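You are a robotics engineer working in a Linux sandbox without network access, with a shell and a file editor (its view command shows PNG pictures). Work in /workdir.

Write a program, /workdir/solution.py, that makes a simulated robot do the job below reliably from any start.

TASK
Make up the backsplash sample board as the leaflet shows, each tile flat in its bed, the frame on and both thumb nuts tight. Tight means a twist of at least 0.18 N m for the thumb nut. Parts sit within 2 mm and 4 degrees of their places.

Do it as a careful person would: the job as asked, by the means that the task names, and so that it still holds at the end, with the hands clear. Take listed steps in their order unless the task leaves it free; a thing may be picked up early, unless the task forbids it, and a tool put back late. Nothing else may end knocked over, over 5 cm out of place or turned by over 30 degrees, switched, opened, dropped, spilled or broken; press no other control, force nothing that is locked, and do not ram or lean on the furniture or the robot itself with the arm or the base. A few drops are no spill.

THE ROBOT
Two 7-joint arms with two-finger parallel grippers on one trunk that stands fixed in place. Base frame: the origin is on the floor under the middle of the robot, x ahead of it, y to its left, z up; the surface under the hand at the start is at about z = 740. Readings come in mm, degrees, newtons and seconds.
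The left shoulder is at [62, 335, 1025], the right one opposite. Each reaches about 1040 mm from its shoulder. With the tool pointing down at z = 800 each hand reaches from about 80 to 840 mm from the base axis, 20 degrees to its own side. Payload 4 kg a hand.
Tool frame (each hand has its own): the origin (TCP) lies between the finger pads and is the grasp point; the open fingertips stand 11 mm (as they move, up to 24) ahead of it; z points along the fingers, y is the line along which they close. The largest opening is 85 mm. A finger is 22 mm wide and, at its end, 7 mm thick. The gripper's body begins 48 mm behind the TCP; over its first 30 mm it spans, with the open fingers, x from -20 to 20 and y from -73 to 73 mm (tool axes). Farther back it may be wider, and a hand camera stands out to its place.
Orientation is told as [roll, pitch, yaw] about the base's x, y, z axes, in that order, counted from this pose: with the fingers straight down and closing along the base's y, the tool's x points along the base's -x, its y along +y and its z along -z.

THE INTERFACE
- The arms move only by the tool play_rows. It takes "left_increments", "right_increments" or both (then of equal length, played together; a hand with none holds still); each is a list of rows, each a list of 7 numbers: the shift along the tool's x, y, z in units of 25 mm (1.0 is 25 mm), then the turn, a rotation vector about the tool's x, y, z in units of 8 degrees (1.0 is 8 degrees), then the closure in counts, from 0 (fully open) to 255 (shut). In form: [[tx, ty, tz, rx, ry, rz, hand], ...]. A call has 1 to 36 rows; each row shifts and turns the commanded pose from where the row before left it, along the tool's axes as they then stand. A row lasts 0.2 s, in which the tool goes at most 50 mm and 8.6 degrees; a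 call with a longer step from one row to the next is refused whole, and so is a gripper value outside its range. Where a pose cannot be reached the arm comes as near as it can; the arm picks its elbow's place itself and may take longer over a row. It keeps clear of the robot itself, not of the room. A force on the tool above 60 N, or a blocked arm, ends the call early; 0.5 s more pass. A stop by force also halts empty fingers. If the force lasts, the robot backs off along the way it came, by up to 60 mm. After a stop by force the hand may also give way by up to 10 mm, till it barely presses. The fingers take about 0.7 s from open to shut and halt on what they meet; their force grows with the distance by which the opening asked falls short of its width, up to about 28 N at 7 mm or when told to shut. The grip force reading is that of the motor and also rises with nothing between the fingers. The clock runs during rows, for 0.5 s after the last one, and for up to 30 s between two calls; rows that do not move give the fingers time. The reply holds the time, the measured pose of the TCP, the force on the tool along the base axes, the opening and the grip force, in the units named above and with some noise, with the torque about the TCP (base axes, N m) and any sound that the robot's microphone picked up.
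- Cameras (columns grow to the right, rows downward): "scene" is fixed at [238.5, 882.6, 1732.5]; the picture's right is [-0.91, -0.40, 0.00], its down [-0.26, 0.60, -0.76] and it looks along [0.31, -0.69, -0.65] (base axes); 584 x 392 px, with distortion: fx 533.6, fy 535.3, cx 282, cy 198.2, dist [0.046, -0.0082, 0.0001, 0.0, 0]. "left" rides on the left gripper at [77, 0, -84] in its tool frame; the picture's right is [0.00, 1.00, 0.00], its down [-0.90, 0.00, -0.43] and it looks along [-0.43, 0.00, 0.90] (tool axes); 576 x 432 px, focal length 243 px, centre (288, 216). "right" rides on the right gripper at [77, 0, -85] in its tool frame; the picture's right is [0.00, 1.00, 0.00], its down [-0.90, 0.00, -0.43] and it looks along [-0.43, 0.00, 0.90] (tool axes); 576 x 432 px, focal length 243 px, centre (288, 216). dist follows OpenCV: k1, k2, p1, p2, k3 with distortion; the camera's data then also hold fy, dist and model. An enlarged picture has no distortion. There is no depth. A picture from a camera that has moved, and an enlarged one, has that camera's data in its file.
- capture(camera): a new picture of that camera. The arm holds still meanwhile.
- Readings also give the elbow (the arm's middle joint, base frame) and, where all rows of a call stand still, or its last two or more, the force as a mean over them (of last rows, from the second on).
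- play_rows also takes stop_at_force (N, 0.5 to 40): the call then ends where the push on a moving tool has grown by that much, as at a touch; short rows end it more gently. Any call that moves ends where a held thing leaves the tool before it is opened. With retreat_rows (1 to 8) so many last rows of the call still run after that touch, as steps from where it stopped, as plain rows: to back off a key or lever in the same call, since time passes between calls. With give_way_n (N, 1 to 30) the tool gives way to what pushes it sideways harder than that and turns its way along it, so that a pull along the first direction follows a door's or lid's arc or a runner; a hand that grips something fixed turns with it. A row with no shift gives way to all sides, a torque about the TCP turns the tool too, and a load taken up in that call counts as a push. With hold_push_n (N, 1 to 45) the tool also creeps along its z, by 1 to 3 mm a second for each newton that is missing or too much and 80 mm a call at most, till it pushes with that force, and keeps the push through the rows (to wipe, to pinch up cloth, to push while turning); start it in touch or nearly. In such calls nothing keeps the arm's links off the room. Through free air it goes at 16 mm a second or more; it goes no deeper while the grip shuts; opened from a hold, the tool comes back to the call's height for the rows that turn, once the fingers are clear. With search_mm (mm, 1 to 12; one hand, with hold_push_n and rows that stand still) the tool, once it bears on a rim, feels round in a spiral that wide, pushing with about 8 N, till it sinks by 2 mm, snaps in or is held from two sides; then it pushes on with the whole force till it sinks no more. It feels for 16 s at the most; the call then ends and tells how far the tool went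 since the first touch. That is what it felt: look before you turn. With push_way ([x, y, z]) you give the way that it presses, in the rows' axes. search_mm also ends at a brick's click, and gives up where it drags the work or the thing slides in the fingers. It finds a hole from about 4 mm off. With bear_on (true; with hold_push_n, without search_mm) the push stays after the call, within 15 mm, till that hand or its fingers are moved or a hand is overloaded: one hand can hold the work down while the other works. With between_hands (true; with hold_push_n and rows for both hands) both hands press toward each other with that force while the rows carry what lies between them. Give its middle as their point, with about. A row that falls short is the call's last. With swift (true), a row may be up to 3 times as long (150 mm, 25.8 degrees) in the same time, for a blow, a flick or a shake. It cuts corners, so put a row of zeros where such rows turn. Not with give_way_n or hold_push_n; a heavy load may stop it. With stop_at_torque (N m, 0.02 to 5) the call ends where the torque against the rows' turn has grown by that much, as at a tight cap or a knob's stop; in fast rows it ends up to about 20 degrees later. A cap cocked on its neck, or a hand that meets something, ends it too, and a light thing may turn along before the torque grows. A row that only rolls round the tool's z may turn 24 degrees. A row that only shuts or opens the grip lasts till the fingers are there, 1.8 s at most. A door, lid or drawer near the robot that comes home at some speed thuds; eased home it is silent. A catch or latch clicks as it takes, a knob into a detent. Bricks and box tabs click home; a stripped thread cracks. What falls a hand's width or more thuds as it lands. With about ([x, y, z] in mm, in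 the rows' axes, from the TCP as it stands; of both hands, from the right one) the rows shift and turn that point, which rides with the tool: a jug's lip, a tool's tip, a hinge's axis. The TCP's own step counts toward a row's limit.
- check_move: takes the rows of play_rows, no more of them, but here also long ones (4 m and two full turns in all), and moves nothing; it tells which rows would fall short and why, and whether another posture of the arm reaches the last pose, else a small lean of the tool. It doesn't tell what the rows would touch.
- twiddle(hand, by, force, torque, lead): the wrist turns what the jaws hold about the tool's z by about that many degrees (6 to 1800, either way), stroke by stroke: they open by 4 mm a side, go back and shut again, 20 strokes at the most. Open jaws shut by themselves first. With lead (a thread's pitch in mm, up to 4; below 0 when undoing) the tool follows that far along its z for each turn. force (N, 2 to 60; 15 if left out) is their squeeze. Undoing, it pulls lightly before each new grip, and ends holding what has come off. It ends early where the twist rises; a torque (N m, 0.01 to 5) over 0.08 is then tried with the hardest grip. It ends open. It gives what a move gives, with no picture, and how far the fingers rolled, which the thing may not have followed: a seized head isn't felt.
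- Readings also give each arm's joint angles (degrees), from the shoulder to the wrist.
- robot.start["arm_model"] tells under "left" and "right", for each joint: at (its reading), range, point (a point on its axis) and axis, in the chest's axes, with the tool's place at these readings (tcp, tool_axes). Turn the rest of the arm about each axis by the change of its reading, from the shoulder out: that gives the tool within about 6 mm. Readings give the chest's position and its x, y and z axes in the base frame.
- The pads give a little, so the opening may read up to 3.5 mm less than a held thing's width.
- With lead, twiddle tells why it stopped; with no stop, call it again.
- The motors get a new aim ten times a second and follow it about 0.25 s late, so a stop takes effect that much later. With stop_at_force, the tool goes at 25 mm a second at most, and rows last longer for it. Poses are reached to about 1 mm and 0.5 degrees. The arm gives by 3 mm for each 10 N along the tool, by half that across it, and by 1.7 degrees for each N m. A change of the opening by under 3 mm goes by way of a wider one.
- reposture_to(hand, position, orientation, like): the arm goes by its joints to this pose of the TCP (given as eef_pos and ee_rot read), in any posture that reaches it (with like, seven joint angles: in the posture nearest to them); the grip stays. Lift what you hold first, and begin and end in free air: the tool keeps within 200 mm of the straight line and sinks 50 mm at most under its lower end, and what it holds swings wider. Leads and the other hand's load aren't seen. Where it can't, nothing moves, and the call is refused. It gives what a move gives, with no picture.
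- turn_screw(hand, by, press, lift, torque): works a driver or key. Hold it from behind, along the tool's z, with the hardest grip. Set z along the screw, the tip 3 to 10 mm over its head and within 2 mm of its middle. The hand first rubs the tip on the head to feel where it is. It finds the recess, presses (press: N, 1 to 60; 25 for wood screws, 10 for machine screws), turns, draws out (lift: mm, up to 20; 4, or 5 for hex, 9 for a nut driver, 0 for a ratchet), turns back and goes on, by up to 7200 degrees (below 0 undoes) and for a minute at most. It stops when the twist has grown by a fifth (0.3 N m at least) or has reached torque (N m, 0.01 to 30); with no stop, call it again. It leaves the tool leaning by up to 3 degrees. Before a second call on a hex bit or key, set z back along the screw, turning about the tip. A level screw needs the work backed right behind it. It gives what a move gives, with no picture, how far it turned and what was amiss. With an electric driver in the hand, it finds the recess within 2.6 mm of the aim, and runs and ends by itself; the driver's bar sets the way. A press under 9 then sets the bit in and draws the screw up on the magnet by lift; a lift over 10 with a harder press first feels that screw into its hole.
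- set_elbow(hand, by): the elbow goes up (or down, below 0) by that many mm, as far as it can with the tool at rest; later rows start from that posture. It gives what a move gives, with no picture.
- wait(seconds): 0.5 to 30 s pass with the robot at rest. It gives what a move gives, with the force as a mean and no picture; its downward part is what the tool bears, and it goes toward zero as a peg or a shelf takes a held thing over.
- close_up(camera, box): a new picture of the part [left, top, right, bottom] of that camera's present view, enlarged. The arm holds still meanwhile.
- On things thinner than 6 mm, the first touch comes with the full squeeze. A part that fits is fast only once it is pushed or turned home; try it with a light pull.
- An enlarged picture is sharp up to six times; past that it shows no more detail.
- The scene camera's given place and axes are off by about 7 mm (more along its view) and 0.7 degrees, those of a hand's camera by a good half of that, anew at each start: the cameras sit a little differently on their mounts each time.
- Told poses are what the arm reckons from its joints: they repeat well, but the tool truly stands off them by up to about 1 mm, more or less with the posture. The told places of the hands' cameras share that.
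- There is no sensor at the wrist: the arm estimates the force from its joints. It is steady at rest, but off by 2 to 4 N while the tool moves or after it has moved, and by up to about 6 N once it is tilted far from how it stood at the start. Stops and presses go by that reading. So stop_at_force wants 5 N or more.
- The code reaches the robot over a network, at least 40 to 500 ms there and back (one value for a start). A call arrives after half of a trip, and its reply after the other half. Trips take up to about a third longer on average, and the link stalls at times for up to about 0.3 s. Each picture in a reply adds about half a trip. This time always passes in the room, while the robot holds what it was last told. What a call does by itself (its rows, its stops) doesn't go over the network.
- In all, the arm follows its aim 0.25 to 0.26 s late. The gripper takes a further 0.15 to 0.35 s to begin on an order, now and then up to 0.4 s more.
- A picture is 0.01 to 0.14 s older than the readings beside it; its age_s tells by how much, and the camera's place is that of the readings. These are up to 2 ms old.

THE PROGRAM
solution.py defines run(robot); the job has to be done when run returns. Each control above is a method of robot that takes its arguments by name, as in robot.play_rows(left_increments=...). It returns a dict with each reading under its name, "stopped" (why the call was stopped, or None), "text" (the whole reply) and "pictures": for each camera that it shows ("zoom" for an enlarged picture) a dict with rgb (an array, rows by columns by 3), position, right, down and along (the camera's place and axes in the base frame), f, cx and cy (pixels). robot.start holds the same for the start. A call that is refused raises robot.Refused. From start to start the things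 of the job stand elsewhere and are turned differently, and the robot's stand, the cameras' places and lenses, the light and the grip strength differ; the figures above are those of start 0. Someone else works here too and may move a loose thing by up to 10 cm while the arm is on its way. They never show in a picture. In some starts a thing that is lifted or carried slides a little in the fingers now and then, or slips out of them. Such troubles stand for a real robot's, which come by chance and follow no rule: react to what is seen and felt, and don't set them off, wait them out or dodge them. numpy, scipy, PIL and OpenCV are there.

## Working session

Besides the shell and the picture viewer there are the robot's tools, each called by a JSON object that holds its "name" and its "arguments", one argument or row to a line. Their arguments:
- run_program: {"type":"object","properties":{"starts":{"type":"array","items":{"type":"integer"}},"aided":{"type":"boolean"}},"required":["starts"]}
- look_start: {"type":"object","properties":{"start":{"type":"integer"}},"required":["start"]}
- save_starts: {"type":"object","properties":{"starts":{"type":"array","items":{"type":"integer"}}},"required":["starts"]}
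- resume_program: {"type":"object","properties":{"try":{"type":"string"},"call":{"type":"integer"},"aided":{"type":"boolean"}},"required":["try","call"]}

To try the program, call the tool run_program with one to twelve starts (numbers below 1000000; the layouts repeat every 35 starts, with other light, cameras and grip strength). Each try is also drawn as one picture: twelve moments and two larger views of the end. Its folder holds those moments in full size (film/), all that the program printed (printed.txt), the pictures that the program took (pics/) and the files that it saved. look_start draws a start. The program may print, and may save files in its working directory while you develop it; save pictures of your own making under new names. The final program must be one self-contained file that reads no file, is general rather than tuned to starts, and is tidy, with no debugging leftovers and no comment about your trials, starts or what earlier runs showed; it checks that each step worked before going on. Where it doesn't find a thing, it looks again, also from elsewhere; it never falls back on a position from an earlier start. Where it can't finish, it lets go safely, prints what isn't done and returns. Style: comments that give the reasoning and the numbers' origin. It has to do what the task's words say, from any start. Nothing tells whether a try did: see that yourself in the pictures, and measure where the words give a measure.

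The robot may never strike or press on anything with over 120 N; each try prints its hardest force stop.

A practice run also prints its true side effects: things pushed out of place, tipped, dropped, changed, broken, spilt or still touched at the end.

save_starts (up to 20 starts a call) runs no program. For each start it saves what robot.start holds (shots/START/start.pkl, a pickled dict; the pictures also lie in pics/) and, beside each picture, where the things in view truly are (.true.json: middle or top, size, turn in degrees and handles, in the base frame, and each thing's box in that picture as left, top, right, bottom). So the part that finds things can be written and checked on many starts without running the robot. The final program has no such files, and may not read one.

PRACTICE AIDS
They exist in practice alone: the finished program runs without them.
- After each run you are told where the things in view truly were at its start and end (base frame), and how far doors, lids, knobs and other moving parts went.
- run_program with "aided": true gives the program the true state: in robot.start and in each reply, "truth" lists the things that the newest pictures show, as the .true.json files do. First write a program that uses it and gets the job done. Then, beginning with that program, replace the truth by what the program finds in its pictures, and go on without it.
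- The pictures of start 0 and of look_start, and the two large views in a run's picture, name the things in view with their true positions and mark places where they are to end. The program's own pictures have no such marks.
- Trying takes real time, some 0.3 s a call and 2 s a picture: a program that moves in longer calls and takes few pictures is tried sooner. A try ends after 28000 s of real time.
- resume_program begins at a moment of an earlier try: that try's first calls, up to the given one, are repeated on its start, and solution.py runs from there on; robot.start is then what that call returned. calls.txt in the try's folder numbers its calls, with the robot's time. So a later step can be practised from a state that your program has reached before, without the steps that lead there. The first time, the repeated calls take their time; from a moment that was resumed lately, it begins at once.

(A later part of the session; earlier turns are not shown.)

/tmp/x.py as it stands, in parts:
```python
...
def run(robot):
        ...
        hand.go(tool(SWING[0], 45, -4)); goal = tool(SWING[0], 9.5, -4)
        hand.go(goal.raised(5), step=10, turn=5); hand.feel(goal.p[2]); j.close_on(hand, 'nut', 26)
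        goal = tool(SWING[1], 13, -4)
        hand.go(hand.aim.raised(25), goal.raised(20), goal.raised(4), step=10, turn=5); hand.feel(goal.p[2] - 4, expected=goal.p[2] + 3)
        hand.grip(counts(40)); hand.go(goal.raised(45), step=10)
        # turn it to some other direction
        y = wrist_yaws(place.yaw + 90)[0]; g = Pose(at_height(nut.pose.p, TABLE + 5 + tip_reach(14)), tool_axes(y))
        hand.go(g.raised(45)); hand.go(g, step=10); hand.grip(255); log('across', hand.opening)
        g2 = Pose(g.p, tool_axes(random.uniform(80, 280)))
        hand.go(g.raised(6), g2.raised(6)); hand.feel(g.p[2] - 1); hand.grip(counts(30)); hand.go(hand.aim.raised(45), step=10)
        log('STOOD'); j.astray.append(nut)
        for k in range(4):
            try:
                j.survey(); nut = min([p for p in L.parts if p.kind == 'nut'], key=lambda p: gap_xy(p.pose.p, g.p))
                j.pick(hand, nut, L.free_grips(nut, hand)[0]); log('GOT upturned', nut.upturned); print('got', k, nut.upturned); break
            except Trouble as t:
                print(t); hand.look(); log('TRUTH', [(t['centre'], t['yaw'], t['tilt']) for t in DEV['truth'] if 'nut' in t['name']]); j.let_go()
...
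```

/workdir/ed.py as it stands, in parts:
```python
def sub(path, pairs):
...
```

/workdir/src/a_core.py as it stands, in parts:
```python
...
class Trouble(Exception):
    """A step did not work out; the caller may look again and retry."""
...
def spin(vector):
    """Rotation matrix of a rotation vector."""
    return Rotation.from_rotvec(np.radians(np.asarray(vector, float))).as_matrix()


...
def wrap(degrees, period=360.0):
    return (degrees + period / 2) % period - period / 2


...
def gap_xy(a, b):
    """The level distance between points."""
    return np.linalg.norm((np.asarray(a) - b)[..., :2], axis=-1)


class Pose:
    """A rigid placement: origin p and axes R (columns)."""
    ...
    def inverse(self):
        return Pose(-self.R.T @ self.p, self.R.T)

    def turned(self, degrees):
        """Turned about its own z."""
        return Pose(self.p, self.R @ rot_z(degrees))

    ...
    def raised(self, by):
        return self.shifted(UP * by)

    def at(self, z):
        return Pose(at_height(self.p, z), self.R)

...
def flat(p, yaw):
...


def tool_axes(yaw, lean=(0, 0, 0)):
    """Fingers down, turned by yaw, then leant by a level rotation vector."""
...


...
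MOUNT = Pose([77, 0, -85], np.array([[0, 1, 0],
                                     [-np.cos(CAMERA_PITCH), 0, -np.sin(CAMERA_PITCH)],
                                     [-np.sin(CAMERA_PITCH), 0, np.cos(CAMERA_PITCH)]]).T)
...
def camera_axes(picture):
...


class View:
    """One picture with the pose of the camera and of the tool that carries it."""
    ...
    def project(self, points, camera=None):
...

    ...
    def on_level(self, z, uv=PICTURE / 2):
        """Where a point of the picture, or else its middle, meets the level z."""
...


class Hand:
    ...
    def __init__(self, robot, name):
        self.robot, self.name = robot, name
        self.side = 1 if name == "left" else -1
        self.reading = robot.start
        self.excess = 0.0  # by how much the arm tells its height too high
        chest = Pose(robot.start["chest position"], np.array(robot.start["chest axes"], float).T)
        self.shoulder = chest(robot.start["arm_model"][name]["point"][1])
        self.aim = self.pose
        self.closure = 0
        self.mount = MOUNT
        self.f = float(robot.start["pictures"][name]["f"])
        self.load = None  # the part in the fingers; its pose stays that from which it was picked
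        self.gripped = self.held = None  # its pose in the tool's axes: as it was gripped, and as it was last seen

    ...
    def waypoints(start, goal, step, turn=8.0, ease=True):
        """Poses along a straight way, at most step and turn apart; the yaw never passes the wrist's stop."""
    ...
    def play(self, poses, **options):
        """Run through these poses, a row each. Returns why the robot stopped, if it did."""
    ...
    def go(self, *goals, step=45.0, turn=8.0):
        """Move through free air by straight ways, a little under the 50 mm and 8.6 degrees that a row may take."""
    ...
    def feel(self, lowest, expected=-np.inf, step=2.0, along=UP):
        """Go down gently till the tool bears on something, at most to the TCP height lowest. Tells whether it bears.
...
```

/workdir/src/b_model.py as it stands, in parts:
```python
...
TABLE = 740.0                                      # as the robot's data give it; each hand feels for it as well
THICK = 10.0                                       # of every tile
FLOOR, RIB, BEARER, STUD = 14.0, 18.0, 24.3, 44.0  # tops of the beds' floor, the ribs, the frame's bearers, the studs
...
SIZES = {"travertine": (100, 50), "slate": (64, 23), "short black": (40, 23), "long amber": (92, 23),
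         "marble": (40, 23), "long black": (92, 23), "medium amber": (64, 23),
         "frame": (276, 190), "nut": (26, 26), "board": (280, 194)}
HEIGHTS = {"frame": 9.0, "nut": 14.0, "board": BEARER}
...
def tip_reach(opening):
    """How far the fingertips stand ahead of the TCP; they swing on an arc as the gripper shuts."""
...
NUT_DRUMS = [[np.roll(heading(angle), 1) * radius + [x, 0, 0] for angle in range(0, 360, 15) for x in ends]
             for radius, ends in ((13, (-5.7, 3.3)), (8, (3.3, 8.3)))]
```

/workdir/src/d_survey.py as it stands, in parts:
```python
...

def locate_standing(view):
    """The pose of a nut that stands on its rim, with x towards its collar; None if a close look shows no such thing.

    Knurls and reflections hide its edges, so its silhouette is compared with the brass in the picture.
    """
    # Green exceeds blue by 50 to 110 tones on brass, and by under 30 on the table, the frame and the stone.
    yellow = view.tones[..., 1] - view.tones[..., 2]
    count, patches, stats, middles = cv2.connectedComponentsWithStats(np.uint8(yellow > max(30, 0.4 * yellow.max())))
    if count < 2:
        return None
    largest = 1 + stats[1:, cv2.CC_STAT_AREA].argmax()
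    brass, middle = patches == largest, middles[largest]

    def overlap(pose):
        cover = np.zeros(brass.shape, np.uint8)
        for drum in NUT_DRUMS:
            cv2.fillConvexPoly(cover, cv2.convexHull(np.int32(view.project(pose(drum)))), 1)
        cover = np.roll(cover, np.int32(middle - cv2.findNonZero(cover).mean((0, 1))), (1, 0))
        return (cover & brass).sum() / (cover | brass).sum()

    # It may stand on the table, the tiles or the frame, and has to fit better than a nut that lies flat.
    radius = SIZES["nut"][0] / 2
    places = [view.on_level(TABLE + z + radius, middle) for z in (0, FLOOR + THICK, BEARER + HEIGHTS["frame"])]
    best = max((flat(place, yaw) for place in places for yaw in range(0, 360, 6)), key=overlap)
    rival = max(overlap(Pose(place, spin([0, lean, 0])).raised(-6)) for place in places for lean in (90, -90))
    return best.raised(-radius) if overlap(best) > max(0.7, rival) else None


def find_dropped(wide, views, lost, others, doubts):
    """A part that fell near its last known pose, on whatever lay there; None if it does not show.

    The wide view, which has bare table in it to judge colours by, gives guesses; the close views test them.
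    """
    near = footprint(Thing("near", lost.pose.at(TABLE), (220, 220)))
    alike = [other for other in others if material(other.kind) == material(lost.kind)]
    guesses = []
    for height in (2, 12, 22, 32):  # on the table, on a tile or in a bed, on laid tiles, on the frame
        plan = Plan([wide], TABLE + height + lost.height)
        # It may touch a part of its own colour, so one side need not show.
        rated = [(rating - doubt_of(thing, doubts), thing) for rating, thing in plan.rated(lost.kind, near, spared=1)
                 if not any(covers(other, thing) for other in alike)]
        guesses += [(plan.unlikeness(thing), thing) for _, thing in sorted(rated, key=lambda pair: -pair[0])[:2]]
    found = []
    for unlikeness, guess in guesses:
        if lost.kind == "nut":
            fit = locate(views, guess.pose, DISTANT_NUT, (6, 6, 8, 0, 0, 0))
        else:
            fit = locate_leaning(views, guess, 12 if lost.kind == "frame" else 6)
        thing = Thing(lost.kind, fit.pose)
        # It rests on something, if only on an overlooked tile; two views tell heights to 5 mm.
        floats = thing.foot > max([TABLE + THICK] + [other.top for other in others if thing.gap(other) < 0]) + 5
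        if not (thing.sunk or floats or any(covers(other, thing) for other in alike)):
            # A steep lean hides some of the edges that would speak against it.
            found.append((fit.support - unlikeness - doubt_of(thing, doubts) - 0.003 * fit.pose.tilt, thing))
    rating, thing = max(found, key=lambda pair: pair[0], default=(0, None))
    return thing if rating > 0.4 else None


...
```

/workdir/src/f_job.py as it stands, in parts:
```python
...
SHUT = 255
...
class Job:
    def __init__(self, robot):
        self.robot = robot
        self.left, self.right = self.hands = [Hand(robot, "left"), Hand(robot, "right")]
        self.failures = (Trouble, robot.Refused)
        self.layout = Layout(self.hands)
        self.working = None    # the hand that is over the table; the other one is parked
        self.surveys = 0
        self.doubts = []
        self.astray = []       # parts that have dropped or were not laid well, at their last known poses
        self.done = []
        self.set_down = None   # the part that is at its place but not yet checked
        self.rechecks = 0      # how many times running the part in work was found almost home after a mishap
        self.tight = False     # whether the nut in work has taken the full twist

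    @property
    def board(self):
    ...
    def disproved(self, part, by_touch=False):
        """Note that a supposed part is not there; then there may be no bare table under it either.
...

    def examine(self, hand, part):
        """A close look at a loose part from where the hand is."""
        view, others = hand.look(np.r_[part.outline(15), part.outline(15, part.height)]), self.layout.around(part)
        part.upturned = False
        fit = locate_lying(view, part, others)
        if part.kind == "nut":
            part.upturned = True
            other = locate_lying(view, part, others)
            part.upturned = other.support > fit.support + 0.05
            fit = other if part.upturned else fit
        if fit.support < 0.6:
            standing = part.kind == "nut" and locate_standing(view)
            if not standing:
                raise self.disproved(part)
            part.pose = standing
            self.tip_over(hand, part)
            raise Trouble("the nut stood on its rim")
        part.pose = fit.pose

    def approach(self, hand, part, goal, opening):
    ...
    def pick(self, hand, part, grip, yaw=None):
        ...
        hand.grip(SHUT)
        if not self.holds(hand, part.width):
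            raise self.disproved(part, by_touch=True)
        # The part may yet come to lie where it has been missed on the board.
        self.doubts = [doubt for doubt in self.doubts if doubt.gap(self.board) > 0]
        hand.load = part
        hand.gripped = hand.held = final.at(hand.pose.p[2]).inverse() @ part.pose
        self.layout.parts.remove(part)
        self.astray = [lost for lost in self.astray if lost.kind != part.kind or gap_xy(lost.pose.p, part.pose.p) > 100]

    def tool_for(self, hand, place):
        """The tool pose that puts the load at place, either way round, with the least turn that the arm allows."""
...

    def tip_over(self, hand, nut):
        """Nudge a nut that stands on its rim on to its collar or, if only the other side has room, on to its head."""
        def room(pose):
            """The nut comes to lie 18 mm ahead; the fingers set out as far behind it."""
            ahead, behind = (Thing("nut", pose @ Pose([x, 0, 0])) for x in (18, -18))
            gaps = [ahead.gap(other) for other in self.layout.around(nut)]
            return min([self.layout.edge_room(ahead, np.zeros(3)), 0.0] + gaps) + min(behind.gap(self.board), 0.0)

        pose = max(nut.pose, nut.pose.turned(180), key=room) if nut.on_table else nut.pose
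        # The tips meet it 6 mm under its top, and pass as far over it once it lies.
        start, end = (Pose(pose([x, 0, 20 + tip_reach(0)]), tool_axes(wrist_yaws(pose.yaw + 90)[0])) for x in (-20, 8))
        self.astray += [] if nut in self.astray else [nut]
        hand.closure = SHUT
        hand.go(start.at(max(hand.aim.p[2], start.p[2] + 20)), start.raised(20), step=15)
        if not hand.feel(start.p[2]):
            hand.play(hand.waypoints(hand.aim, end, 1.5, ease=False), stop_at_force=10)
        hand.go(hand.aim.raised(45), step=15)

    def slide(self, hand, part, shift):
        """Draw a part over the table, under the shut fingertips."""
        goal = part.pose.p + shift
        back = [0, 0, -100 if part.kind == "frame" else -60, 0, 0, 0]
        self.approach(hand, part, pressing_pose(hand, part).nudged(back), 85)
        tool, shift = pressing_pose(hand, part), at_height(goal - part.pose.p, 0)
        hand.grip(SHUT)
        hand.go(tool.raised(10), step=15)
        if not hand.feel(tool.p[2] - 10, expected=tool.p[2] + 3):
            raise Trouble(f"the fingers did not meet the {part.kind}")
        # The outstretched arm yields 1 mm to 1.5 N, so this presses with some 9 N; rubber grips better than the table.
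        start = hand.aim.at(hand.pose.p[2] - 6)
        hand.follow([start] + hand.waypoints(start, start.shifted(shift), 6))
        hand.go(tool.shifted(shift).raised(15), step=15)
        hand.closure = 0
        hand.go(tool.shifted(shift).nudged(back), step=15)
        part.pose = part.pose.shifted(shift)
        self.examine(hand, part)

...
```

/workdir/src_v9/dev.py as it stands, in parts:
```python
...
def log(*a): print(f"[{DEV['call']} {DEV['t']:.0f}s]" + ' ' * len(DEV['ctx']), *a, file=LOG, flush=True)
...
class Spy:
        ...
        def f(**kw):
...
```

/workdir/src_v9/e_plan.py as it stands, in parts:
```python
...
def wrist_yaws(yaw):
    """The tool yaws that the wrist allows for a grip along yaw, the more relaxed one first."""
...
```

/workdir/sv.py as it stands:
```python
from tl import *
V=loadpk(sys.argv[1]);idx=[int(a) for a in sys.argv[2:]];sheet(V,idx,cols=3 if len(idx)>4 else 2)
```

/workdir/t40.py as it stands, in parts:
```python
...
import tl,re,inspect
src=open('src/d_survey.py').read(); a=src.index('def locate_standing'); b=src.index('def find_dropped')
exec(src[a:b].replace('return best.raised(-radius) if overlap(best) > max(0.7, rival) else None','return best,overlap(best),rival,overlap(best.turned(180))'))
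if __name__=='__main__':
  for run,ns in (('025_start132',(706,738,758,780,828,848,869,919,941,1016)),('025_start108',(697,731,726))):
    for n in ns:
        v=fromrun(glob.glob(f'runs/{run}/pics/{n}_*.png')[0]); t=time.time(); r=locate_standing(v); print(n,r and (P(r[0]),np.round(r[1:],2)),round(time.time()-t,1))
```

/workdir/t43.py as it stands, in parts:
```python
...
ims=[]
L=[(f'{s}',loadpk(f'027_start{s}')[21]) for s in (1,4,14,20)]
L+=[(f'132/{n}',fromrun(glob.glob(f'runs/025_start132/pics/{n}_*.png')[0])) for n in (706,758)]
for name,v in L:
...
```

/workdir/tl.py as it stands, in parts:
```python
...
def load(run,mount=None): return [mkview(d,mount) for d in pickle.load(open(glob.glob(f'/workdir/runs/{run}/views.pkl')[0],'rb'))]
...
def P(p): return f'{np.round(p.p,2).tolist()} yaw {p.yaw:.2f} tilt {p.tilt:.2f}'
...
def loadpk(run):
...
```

```bash
cd /workdir && cat > /tmp/e1.py <<'E'
import ed,re
src=open('src/d_survey.py').read(); a=src.index('def locate_standing'); b=src.index('def find_dropped')
new='''def silhouette_match(view, pose, patch):
    """The share that a patch of the picture and the nut's silhouette have in common, once their middles are aligned."""
    cover = np.zeros(patch.shape, np.uint8)
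    for drum in NUT_DRUMS:
        cv2.fillConvexPoly(cover, cv2.convexHull(np.int32(view.project(pose(drum)))), 1)
    if not cover.any():
        return 0.0
    cover = np.roll(cover, np.int32(middle_of(patch) - middle_of(cover)), (1, 0))
    return np.count_nonzero(cover & patch) / np.count_nonzero(cover | patch)


def middle_of(patch):
    moments = cv2.moments(patch, True)
    return np.array([moments["m10"], moments["m01"]]) / moments["m00"]


def locate_standing(view):
    """The pose of a nut that stands on its rim, with x towards its collar; None if a close look shows no such thing.

    Knurls and reflections hide its edges, so its silhouette is compared with the brass in the picture's middle.
    """
    yellow = view.tones[..., 1] - view.tones[..., 2]
    radius, rated = SIZES["nut"][0] / 2, []
    # Brass is 50 tones or more yellower than the table, but a face seen aslant only 20, and wood about as much.
    for level in np.median(yellow) + [16, 30, 45]:
        patches = cv2.connectedComponents(np.uint8(yellow > level))[1]
        central = patches[150:-150, 200:-200]
        if not central.any():
            continue
        brass = np.uint8(patches == np.bincount(central[central > 0]).argmax())
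        # It may stand on the table, the tiles or the frame, and has to fit better than a nut that lies flat.
        for z in (0, FLOOR + THICK, BEARER + HEIGHTS["frame"]):
            place = view.on_level(TABLE + z + radius, middle_of(brass))
            poses = [flat(place, yaw) for yaw in range(0, 360, 6)]
            poses += [Pose(place, spin([0, lean, 0])).raised(-6) for lean in (90, -90)]
            rated += [(silhouette_match(view, pose, brass), pose) for pose in poses]
    match, pose = max(rated, key=lambda pair: pair[0], default=(0, None))
    return pose.raised(-radius) if match > 0.75 and pose.tilt < 45 else None


'''
open('src/d_survey.py','w').write(src[:a]+new+src[b:])
src=open('src/f_job.py').read(); a=src.index('    def tip_over'); b=src.index('    def slide(')
new='''    def tip_over(self, hand, nut):
        """Nudge a nut that stands on its rim on to its collar."""
        # Its two ends look much alike, so a nudge that has not felled it is followed by one from the other side.
        pose, self.nudges = nut.pose.turned(180 * self.nudges), self.nudges + 1
        # The tips meet it 5 mm under its top, and pass 7 mm over it once it lies.
        start, end = (Pose(pose([x, 0, 21 + tip_reach(0)]), tool_axes(wrist_yaws(pose.yaw + 90)[0])) for x in (-22, 6))
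        self.account_for(nut)
        self.astray.append(nut)
        hand.closure = SHUT
        hand.go(start.at(max(hand.aim.p[2], start.p[2] + 20)), start.raised(20), step=15)
        if not hand.feel(start.p[2]):
            hand.play(hand.waypoints(hand.aim, end, 1.5, ease=False), stop_at_force=10)
        hand.go(hand.aim.raised(45), step=15)

'''
open('src/f_job.py','w').write(src[:a]+new+src[b:])
ed.sub('src/f_job.py',[('''        if fit.support < 0.6:
            standing = part.kind == "nut" and locate_standing(view)
            if not standing:
                raise self.disproved(part)
            part.pose = standing
            self.tip_over(hand, part)
            raise Trouble("the nut stood on its rim")
        part.pose = fit.pose
''','''            standing = fit.support < 0.8 and locate_standing(view)
            if standing:
                part.pose = standing
                self.tip_over(hand, part)
                raise Trouble("the nut stood on its rim")
        if fit.support < 0.6:
            raise self.disproved(part)
        part.pose = fit.pose
'''),
('''        self.astray = [lost for lost in self.astray if lost.kind != part.kind or gap_xy(lost.pose.p, part.pose.p) > 100]

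''','''        self.account_for(part)

'''),
('''    def examine(self, hand, part):
''','''    def account_for(self, part):
        """A part of its kind that was lost near here is taken to be this one."""
        self.astray = [lost for lost in self.astray if lost.kind != part.kind or gap_xy(lost.pose.p, part.pose.p) > 100]

    def examine(self, hand, part):
'''),
('''        self.tight = False     # whether the nut in work has taken the full twist
''','''        self.tight = False     # whether the nut in work has taken the full twist
        self.nudges = 0        # how often a nut on its rim has been nudged
''')])
E
PYTHONPATH=. python3 /tmp/e1.py; grep -n "def tilt" -A4 src/a_core.py; grep -n "def look" -A32 src/a_core.py
cat > t44.py <<'E'
from tl import *
def fromrun(f):
    j=json.load(open(f[:-3]+'json')); j['rgb']=cv2.imread(f)[:,:,::-1].copy()
    cam=Pose(j['position'],camera_axes(j)); return View(j,cam@MOUNT.inverse(),MOUNT,40)
src=open('src/d_survey.py').read(); a=src.index('def locate_standing'); b=src.index('def find_dropped')
exec(src[a:b].replace('return pose.raised(-radius) if match > 0.75 and pose.tilt < 45 else None','return pose and (P(pose),round(match,2),round(max(m for m,p in rated if (p.tilt<45)!=(pose.tilt<45)),2),round(max(m for m,p in rated if p.tilt>45 or abs(wrap(p.yaw-pose.yaw))>90),2))'))
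if __name__=='__main__':
  for s,vs in ((1,[21]),(4,[21,31,41]),(9,[21]),(14,[21,34,50]),(20,[21,31,41])):
    V=loadpk(f'027_start{s}')
    for n in vs: t=time.time();print(s,n,locate_standing(V[n]),round(time.time()-t,1))
  for run,ns in (('025_start132',(706,738,758,780,828,848,869,919,941,1016)),('025_start108',(697,731,726))):
    for n in ns:
        v=fromrun(glob.glob(f'runs/{run}/pics/{n}_*.png')[0]); print(n,locate_standing(v))
E
python3 t44.py; grep -h "fit nut .*\] 10 " runs/023_start*/log.txt runs/02[0-2]_start*/log.txt| sed 's/.* s\([0-9.]*\) .*/\1/' | sort | uniq -c | tr '\n' ' '
```

```text
105:    def tilt(self):
106-        return float(np.degrees(np.arccos(min(1.0, abs(self.R[2, 2])))))
107-
108-
109-ORIGIN = Pose([0, 0, 0])
312:    def look(self, points=None):
313-        """A picture, enlarged as far as it can be with these points in it; past six times it would gain nothing."""
314-        box = None
315-        if points is not None:
316-            q = (self.pose @ self.mount).inverse()(points)
317-            uv = np.clip(PICTURE / 2 + self.f * q[:, :2] / np.maximum(q[:, 2:], 1.0), 0, PICTURE)
318-            share = max(1 / 6, (np.ptp(uv, axis=0) / PICTURE).max())
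319-            if share < 0.9:
320-                half = share * PICTURE / 2
321-                middle = np.clip((uv.min(0) + uv.max(0)) / 2, half, PICTURE - half)
322-                box = [int(round(v)) for v in np.r_[middle - half, middle + half]]
323-        reply = self.robot.close_up(camera=self.name, box=box) if box else self.robot.capture(camera=self.name)
324-        picture = reply["pictures"]["zoom" if box else self.name]
325-        # The camera's axes tell how the tool is turned more finely than the readings do.
326-        return View(picture, Pose(self.pose.p, camera_axes(picture) @ MOUNT.R.T), self.mount, self.opening)
1 21 ('[540.07, 383.68, 753.0] yaw 6.00 tilt 0.00', np.float64(0.96), np.float64(0.87), np.float64(0.92)) 0.6
4 21 ('[655.04, 485.28, 753.0] yaw 126.00 tilt 0.00', np.float64(0.96), np.float64(0.78), np.float64(0.86)) 0.5
4 31 ('[655.0, 485.44, 753.0] yaw 126.00 tilt 0.00', np.float64(0.96), np.float64(0.77), np.float64(0.85)) 0.6
4 41 ('[655.04, 485.24, 753.0] yaw 126.00 tilt 0.00', np.float64(0.97), np.float64(0.78), np.float64(0.86)) 0.6
9 21 ('[557.0, 445.16, 753.0] yaw 180.00 tilt 0.00', np.float64(0.96), np.float64(0.84), np.float64(0.91)) 0.6
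14 21 ('[625.14, 452.45, 753.0] yaw 168.00 tilt 0.00', np.float64(0.97), np.float64(0.84), np.float64(0.91)) 0.8
14 34 ('[646.77, 448.54, 753.0] yaw 174.00 tilt 0.00', np.float64(0.96), np.float64(0.83), np.float64(0.91)) 0.8
14 50 ('[665.2, 445.3, 753.0] yaw 168.00 tilt 0.00', np.float64(0.96), np.float64(0.84), np.float64(0.91)) 0.6
20 21 ('[546.07, 568.57, 753.0] yaw 48.00 tilt 0.00', np.float64(0.97), np.float64(0.81), np.float64(0.88)) 0.5
20 31 ('[545.94, 568.41, 753.0] yaw 48.00 tilt 0.00', np.float64(0.97), np.float64(0.81), np.float64(0.88)) 0.5
20 41 ('[546.12, 568.5, 753.0] yaw 48.00 tilt 0.00', np.float64(0.97), np.float64(0.81), np.float64(0.88)) 0.5
706 ('[577.18, 548.23, 747.0] yaw 0.00 tilt 90.00', np.float64(0.96), np.float64(0.86), np.float64(0.96))
738 ('[541.18, 391.77, 753.0] yaw -96.00 tilt 0.00', np.float64(0.94), np.float64(0.62), np.float64(0.74))
758 ('[541.34, 391.75, 753.0] yaw -96.00 tilt 0.00', np.float64(0.94), np.float64(0.62), np.float64(0.74))
780 ('[541.05, 391.68, 753.0] yaw -96.00 tilt 0.00', np.float64(0.94), np.float64(0.62), np.float64(0.74))
828 ('[540.95, 391.94, 753.0] yaw -96.00 tilt 0.00', np.float64(0.94), np.float64(0.62), np.float64(0.74))
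848 ('[541.27, 392.02, 753.0] yaw -96.00 tilt 0.00', np.float64(0.94), np.float64(0.63), np.float64(0.75))
869 ('[541.09, 391.74, 753.0] yaw -96.00 tilt 0.00', np.float64(0.95), np.float64(0.62), np.float64(0.75))
919 ('[541.15, 391.89, 753.0] yaw -96.00 tilt 0.00', np.float64(0.94), np.float64(0.62), np.float64(0.75))
941 ('[541.07, 391.91, 753.0] yaw -96.00 tilt 0.00', np.float64(0.94), np.float64(0.62), np.float64(0.74))
1016 ('[541.01, 392.13, 753.0] yaw -96.00 tilt 0.00', np.float64(0.95), np.float64(0.63), np.float64(0.75))
697 ('[612.65, 471.14, 747.0] yaw 0.00 tilt 90.00', np.float64(0.91), np.float64(0.88), np.float64(0.91))
731 ('[527.99, 498.93, 747.0] yaw 0.00 tilt 90.00', np.float64(0.93), np.float64(0.89), np.float64(0.93))
726 ('[662.77, 151.79, 771.0] yaw 0.00 tilt 90.00', np.float64(0.94), np.float64(0.86), np.float64(0.94))
      1 0.19       4 0.22       5 0.25       3 0.28       4 0.31       3 0.33       1 0.39       1 0.58       1 0.67       3 0.69       5 0.72       5 0.75       3 0.78       5 0.81      10 0.83      11 0.86      18 0.89      15 0.92      15 0.94      11 0.97      10 1.00 
```

```bash
cd /workdir && cat > t45.py <<'E'
from t44 import *
import re
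for d in sorted(glob.glob('runs/02[0-4]_start*')):
    try: log=open(d+'/log.txt').read()
    except: continue
    L=re.findall(r'fit nut +\[v(\d+)\] 10 .* s([\d.]+) ',log)
    if not L: continue
    V=loadpk(d[5:]); out=[]
    for n,s in L:
        r=locate_standing(V[int(n)])
        out.append(f"v{n} s{s} "+('None' if not r else f"{'FLAT' if 'tilt 90' in r[0] else 'STAND'} {r[1]} {r[2]}"))
    print(d[5:],' | '.join(out),flush=True)
E
time python3 t45.py
```

```text
020_start1 v92 s0.89 FLAT 0.97 0.88 | v97 s0.94 FLAT 0.98 0.88 | v98 s0.81 FLAT 0.98 0.88
020_start10 v114 s0.92 FLAT 0.97 0.89 | v119 s0.92 FLAT 0.97 0.88
020_start11 v112 s0.89 FLAT 0.98 0.89 | v117 s0.81 FLAT 0.97 0.81 | v118 s0.78 FLAT 0.96 0.81 | v119 s0.94 FLAT 0.98 0.89
020_start12 v94 s0.97 FLAT 0.97 0.87 | v99 s1.00 FLAT 0.96 0.87
020_start14 v107 s0.89 FLAT 0.98 0.89 | v113 s0.92 FLAT 0.98 0.88 | v124 s0.81 FLAT 0.98 0.87 | v135 s0.86 FLAT 0.98 0.87 | v146 s0.75 FLAT 0.98 0.87 | v157 s0.81 FLAT 0.98 0.87 | v168 s0.78 FLAT 0.98 0.87 | v179 s0.89 FLAT 0.98 0.87 | v180 s0.97 FLAT 0.96 0.87 | v191 s0.94 FLAT 0.96 0.86 | v206 s0.22 None
020_start19 v102 s0.89 FLAT 0.98 0.88 | v108 s0.86 FLAT 0.98 0.88
020_start3 v97 s0.92 FLAT 0.97 0.89 | v102 s0.89 FLAT 0.97 0.88
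020_start4 v107 s1.00 FLAT 0.98 0.88 | v112 s1.00 FLAT 0.97 0.88
020_start7 v108 s0.89 FLAT 0.98 0.88 | v113 s0.75 FLAT 0.95 0.79 | v114 s0.78 FLAT 0.96 0.78 | v115 s0.86 FLAT 0.98 0.89
020_start8 v127 s0.92 FLAT 0.97 0.88 | v132 s0.86 FLAT 0.97 0.88
020_start9 v106 s0.89 FLAT 0.97 0.87 | v111 s0.94 FLAT 0.98 0.88
022_start13 v113 s0.89 FLAT 0.95 0.86 | v118 s0.94 FLAT 0.97 0.88 | v119 s0.92 FLAT 0.98 0.87
022_start14 v96 s0.86 FLAT 0.98 0.88 | v101 s0.83 FLAT 0.98 0.88
022_start16 v85 s1.00 FLAT 0.97 0.9 | v90 s0.94 FLAT 0.93 0.79 | v91 s0.97 FLAT 0.94 0.8 | v92 s1.00 FLAT 0.97 0.91 | v93 s1.00 FLAT 0.98 0.89
022_start17 v93 s0.89 FLAT 0.97 0.89 | v98 s0.92 FLAT 0.98 0.89
022_start18 v105 s0.83 FLAT 0.97 0.86 | v114 s0.72 FLAT 0.98 0.87 | v119 s0.89 FLAT 0.97 0.87
022_start23 v109 s0.94 FLAT 0.97 0.87 | v114 s0.89 FLAT 0.98 0.88
022_start24 v89 s0.97 FLAT 0.96 0.89 | v94 s0.83 FLAT 0.97 0.89 | v95 s0.94 FLAT 0.98 0.88
022_start25 v25 s0.86 FLAT 0.97 0.88 | v104 s0.92 FLAT 0.96 0.88 | v109 s0.92 FLAT 0.96 0.87 | v110 s0.89 FLAT 0.97 0.87
022_start28 v101 s0.97 FLAT 0.97 0.88 | v106 s0.81 FLAT 0.9 0.72 | v107 s0.72 FLAT 0.91 0.71 | v113 s0.89 FLAT 0.97 0.87 | v114 s0.89 FLAT 0.97 0.86
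022_start29 v92 s0.89 FLAT 0.97 0.88 | v97 s0.97 FLAT 0.97 0.88
022_start30 v98 s0.92 FLAT 0.98 0.88 | v103 s0.97 FLAT 0.98 0.88 | v104 s0.86 FLAT 0.96 0.87
022_start32 v132 s0.83 FLAT 0.98 0.87 | v137 s0.83 FLAT 0.98 0.87
023_start35 v98 s1.00 FLAT 0.98 0.88 | v111 s0.22 FLAT 0.98 0.87 | v126 s0.31 FLAT 0.98 0.88 | v139 s0.22 FLAT 0.98 0.88 | v152 s0.25 FLAT 0.98 0.88 | v167 s0.25 FLAT 0.98 0.88 | v180 s0.25 FLAT 0.98 0.88 | v197 s0.19 FLAT 0.98 0.88 | v212 s0.25 FLAT 0.97 0.88 | v227 s0.31 FLAT 0.98 0.88 | v240 s0.28 FLAT 0.98 0.88 | v253 s0.28 FLAT 0.97 0.89 | v266 s0.31 FLAT 0.97 0.88 | v280 s0.33 STAND 0.91 0.64 | v289 s0.33 STAND 0.91 0.63 | v298 s0.39 STAND 0.91 0.64 | v307 s0.31 STAND 0.95 0.62 | v316 s0.25 STAND 0.59 0.39 | v325 s0.28 STAND 0.01 0.0 | v334 s0.33 STAND 0.91 0.64 | v351 s0.58 FLAT 0.92 0.66 | v352 s0.72 FLAT 0.91 0.66 | v353 s1.00 FLAT 0.97 0.89 | v369 s0.72 STAND 0.67 0.59 | v370 s0.69 FLAT 0.97 0.88 | v371 s0.22 STAND 0.81 0.66
023_start36 v90 s0.94 FLAT 0.97 0.88 | v95 s0.94 FLAT 0.98 0.88 | v96 s0.83 FLAT 0.98 0.87
023_start37 v88 s0.97 FLAT 0.97 0.9 | v97 s0.67 FLAT 0.95 0.87 | v98 s0.72 FLAT 0.96 0.88 | v99 s0.97 FLAT 0.97 0.9 | v104 s0.94 FLAT 0.97 0.91 | v105 s0.97 FLAT 0.97 0.88
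023_start38 v96 s0.94 FLAT 0.96 0.89 | v101 s0.92 FLAT 0.98 0.89 | v102 s0.92 FLAT 0.97 0.9
023_start39 v101 s1.00 FLAT 0.98 0.89 | v106 s0.94 FLAT 0.98 0.89 | v115 s0.94 FLAT 0.98 0.89 | v124 s0.94 FLAT 0.98 0.89
023_start40 v124 s0.89 FLAT 0.97 0.89 | v129 s0.83 FLAT 0.97 0.81 | v130 s0.75 FLAT 0.96 0.81 | v131 s0.89 FLAT 0.97 0.88
023_start41 v115 s0.97 FLAT 0.98 0.88 | v120 s1.00 FLAT 0.97 0.88 | v121 s0.92 FLAT 0.98 0.88
023_start42 v89 s0.86 FLAT 0.97 0.88 | v94 s0.75 FLAT 0.96 0.78 | v95 s0.75 FLAT 0.96 0.78 | v96 s0.83 FLAT 0.98 0.88
023_start43 v107 s0.83 FLAT 0.97 0.86 | v112 s0.83 FLAT 0.97 0.88
023_start63 v88 s0.86 FLAT 0.97 0.87 | v93 s0.69 FLAT 0.91 0.71 | v94 s0.69 FLAT 0.91 0.7 | v95 s0.86 FLAT 0.97 0.86 | v96 s0.86 FLAT 0.96 0.87
023_start67 v100 s0.92 FLAT 0.98 0.87 | v105 s0.92 FLAT 0.98 0.87
024_start33 v115 s0.97 FLAT 0.98 0.89 | v120 s1.00 FLAT 0.97 0.88
024_start35 v123 s0.97 FLAT 0.98 0.89 | v128 s0.61 FLAT 0.91 0.66 | v129 s0.84 FLAT 0.92 0.66 | v130 s1.00 FLAT 0.97 0.89 | v131 s0.94 FLAT 0.97 0.88
024_start44 v112 s0.86 FLAT 0.98 0.87 | v117 s0.97 FLAT 0.97 0.88
024_start45 v112 s1.00 FLAT 0.97 0.88 | v117 s0.97 FLAT 0.98 0.88 | v128 s1.00 FLAT 0.97 0.88
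024_start46 v97 s1.00 FLAT 0.98 0.88 | v102 s0.91 FLAT 0.97 0.82 | v103 s0.92 FLAT 0.95 0.8 | v104 s1.00 FLAT 0.98 0.88
024_start50 v108 s1.00 FLAT 0.98 0.89 | v113 s1.00 FLAT 0.97 0.89
024_start54 v209 s0.89 FLAT 0.98 0.88
024_start55 v112 s0.88 FLAT 0.97 0.89 | v117 s0.91 FLAT 0.97 0.89
024_start57 v134 s0.97 FLAT 0.97 0.89 | v139 s1.00 FLAT 0.97 0.88 | v140 s0.97 FLAT 0.97 0.88
024_start61 v130 s0.88 FLAT 0.98 0.89 | v131 s0.88 FLAT 0.98 0.87 | v136 s0.88 FLAT 0.98 0.89
024_start62 v101 s0.84 FLAT 0.98 0.9 | v123 s0.81 FLAT 0.98 0.9 | v128 s0.94 FLAT 0.97 0.89
real	2m20.787s
user	2m9.015s
sys	0m5.207s
```

```bash
cd /workdir && python3 sv.py 023_start35 111 266 280 316 369 371; grep -nE "v111\]|v266\]|v280\]|v371\]|v369\]" runs/023_start35/log.txt | cut -c1-200; grep -E "TROUBLE" runs/023_start35/log.txt | cut -c1-150
```

```text
196:[594 1335s]   fit nut  [v111] 10 [-9.66 -8.63 -2.14 -0.01 -0.09 -0.  ] s0.22 n8
197:[594 1335s]   lean [v111] nut@[630, 37, 778]/-0 [629.1, 37.0, 772.0] y0.0 t0.2 s1.00 n36
198:[594 1335s]   fit upturned  [v111] 10 [-5.61 -1.4  -1.05  0.1  -0.06 -0.  ] s0.29 n15
199:[594 1335s]   lean [v111] nut@[630, 37, 778]/-0 [629.3, 36.9, 775.6] y0.0 t1.0 s0.44 n23
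526:[1272 8303s]   fit nut  [v266] 10 [-5.65  0.25 -1.27 -0.07 -0.13  0.  ] s0.31 n11
527:[1272 8303s]   lean [v266] nut@[609, 34, 769]/0 [608.4, 33.9, 762.3] y0.1 t5.7 s1.00 n36
528:[1272 8303s]   fit upturned  [v266] 10 [-6.26 -2.22  1.72  0.06  0.04 -0.  ] s0.27 n14
529:[1272 8303s]   lean [v266] nut@[609, 34, 769]/0 [609.2, 34.0, 767.5] y0.8 t6.7 s0.48 n25
548:[1323 8402s]  fit nut  [v280] 10 [ 1.41  2.91  0.88  0.04  0.04 -0.  ] s0.33 n12
549:[1323 8402s]  lean [v280] nut@[626, 68, 736]/0 [623.2, 59.5, 738.9] y-6.0 t39.2 s0.61 n22
550:[1323 8402s]  fit upturned  [v280] 10 [ 0.35  4.1   0.68 -0.03  0.   -0.  ] s0.29 n15
551:[1323 8402s]  lean [v280] nut@[626, 68, 736]/0 [627.4, 74.7, 742.5] y0.5 t15.1 s0.48 n25
652:[1584 8962s]   fit nut  [v369] 10 [ 3.6   3.81  6.86  0.05 -0.26  0.  ] s0.72 n26
653:[1584 8962s]   lean [v369] nut@[604, 77, 756]/-0 [608.7, 81.3, 748.0] y0.7 t1.6 s0.72 n26
654:[1584 8962s]   fit upturned  [v369] 10 [-2.73  4.28 -0.45 -0.   -0.08 -0.  ] s0.98 n51
655:[1584 8962s]   lean [v369] nut@[604, 77, 756]/-0 [601.6, 81.8, 739.7] y0.0 t0.2 s0.98 n51
667:[1621 9036s]   fit nut  [v371] 10 [11.17 -8.88 -0.25  0.01  0.01  0.  ] s0.22 n8
668:[1621 9036s]   lean [v371] nut@[602, 81, 741]/-0 [610.6, 82.9, 734.2] y1.8 t20.0 s0.28 n10
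669:[1621 9036s]   fit upturned  [v371] 10 [10.84 -9.84  0.02 -0.04  0.05 -0.  ] s0.23 n12
670:[1621 9036s]   lean [v371] nut@[602, 81, 741]/-0 [624.0, 72.0, 738.0] y0.1 t17.6 s0.39 n19
[127 216s]   TROUBLE the slate is not in the fingers
[155 273s]  TROUBLE the right arm stopped in row 8 (right hand): the held thing left the tool; the commanded pose is now the measured one
[569 1285s]   TROUBLE the nut is not on the stud
[635 2158s]   TROUBLE the nut is not on the stud
[686 2653s]   TROUBLE the nut is not on the stud
[741 3136s]   TROUBLE the nut is not on the stud
[809 4034s]   TROUBLE the nut is not on the stud
[862 4503s]   TROUBLE the nut is not on the stud
[943 5388s]   TROUBLE the nut is not on the stud
[1016 6287s]   TROUBLE the nut is not on the stud
[1089 7215s]   TROUBLE the nut is not on the stud
[1145 7671s]   TROUBLE the nut is not on the stud
[1197 8138s]   TROUBLE the nut is not on the stud
[1246 8252s]   TROUBLE the nut is not on the stud
[1297 8352s]   TROUBLE the nut is not on the stud
[1323 8402s]  TROUBLE the nut is not where it was seen
[1348 8452s]  TROUBLE the nut is not where it was seen
[1373 8502s]  TROUBLE the nut is not where it was seen
[1398 8553s]   TROUBLE the nut is not where it was seen
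[1420 8597s]  TROUBLE the nut is not where it was seen
[1444 8645s]   TROUBLE the nut is not where it was seen
[1474 8708s]  TROUBLE the nut is not where it was seen
[1554 8904s]   TROUBLE the nut is not on the stud
[1621 9036s]   TROUBLE the nut is not where it was seen
```

View /workdir/pics/s.png

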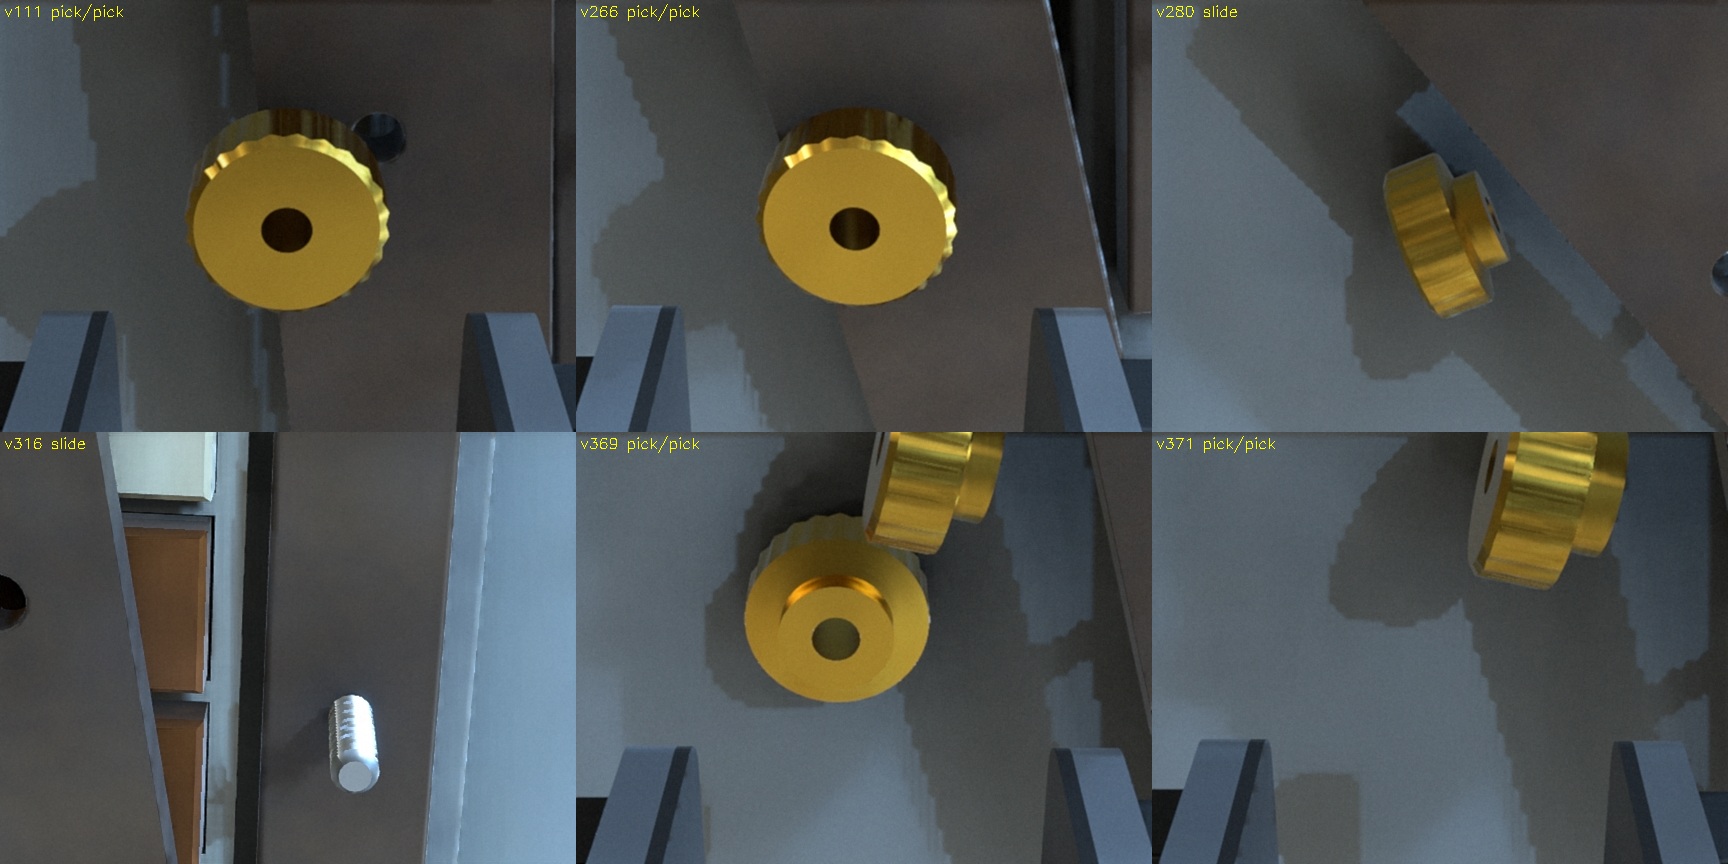

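```bash
cd /workdir && cat > /tmp/e2.py <<'E'
import ed
ed.sub('src/f_job.py',[('''        """Nudge a nut that stands on its rim on to its collar."""
        # Its two ends look much alike, so a nudge that has not felled it is followed by one from the other side.
        pose, self.nudges = nut.pose.turned(180 * self.nudges), self.nudges + 1
        # The tips meet it 5 mm under its top, and pass 7 mm over it once it lies.
        start, end = (Pose(pose([x, 0, 21 + tip_reach(0)]), tool_axes(wrist_yaws(pose.yaw + 90)[0])) for x in (-22, 6))
''','''        """Nudge a nut that stands on its rim over on to its collar."""
        # The tips meet its head 5 mm under the top, and pass 7 mm over it once it lies.
        axes = tool_axes(wrist_yaws(nut.pose.yaw + 90)[0])
        start, end = (Pose(nut.pose([x, 0, 21 + tip_reach(0)]), axes) for x in (-22, 6))
'''),('''        self.nudges = 0        # how often a nut on its rim has been nudged
''','')])
E
PYTHONPATH=. python3 /tmp/e2.py; sed -i 's/random.uniform(80, 280)/80 + int(j.robot.start["pictures"]["left"]["rgb"].sum()) % 200/' /tmp/x.py; grep -n "200" /tmp/x.py; ./build.sh /tmp/x.py
```

```text
23:        g2 = Pose(g.p, tool_axes(80 + int(j.robot.start["pictures"]["left"]["rgb"].sum()) % 200))
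```

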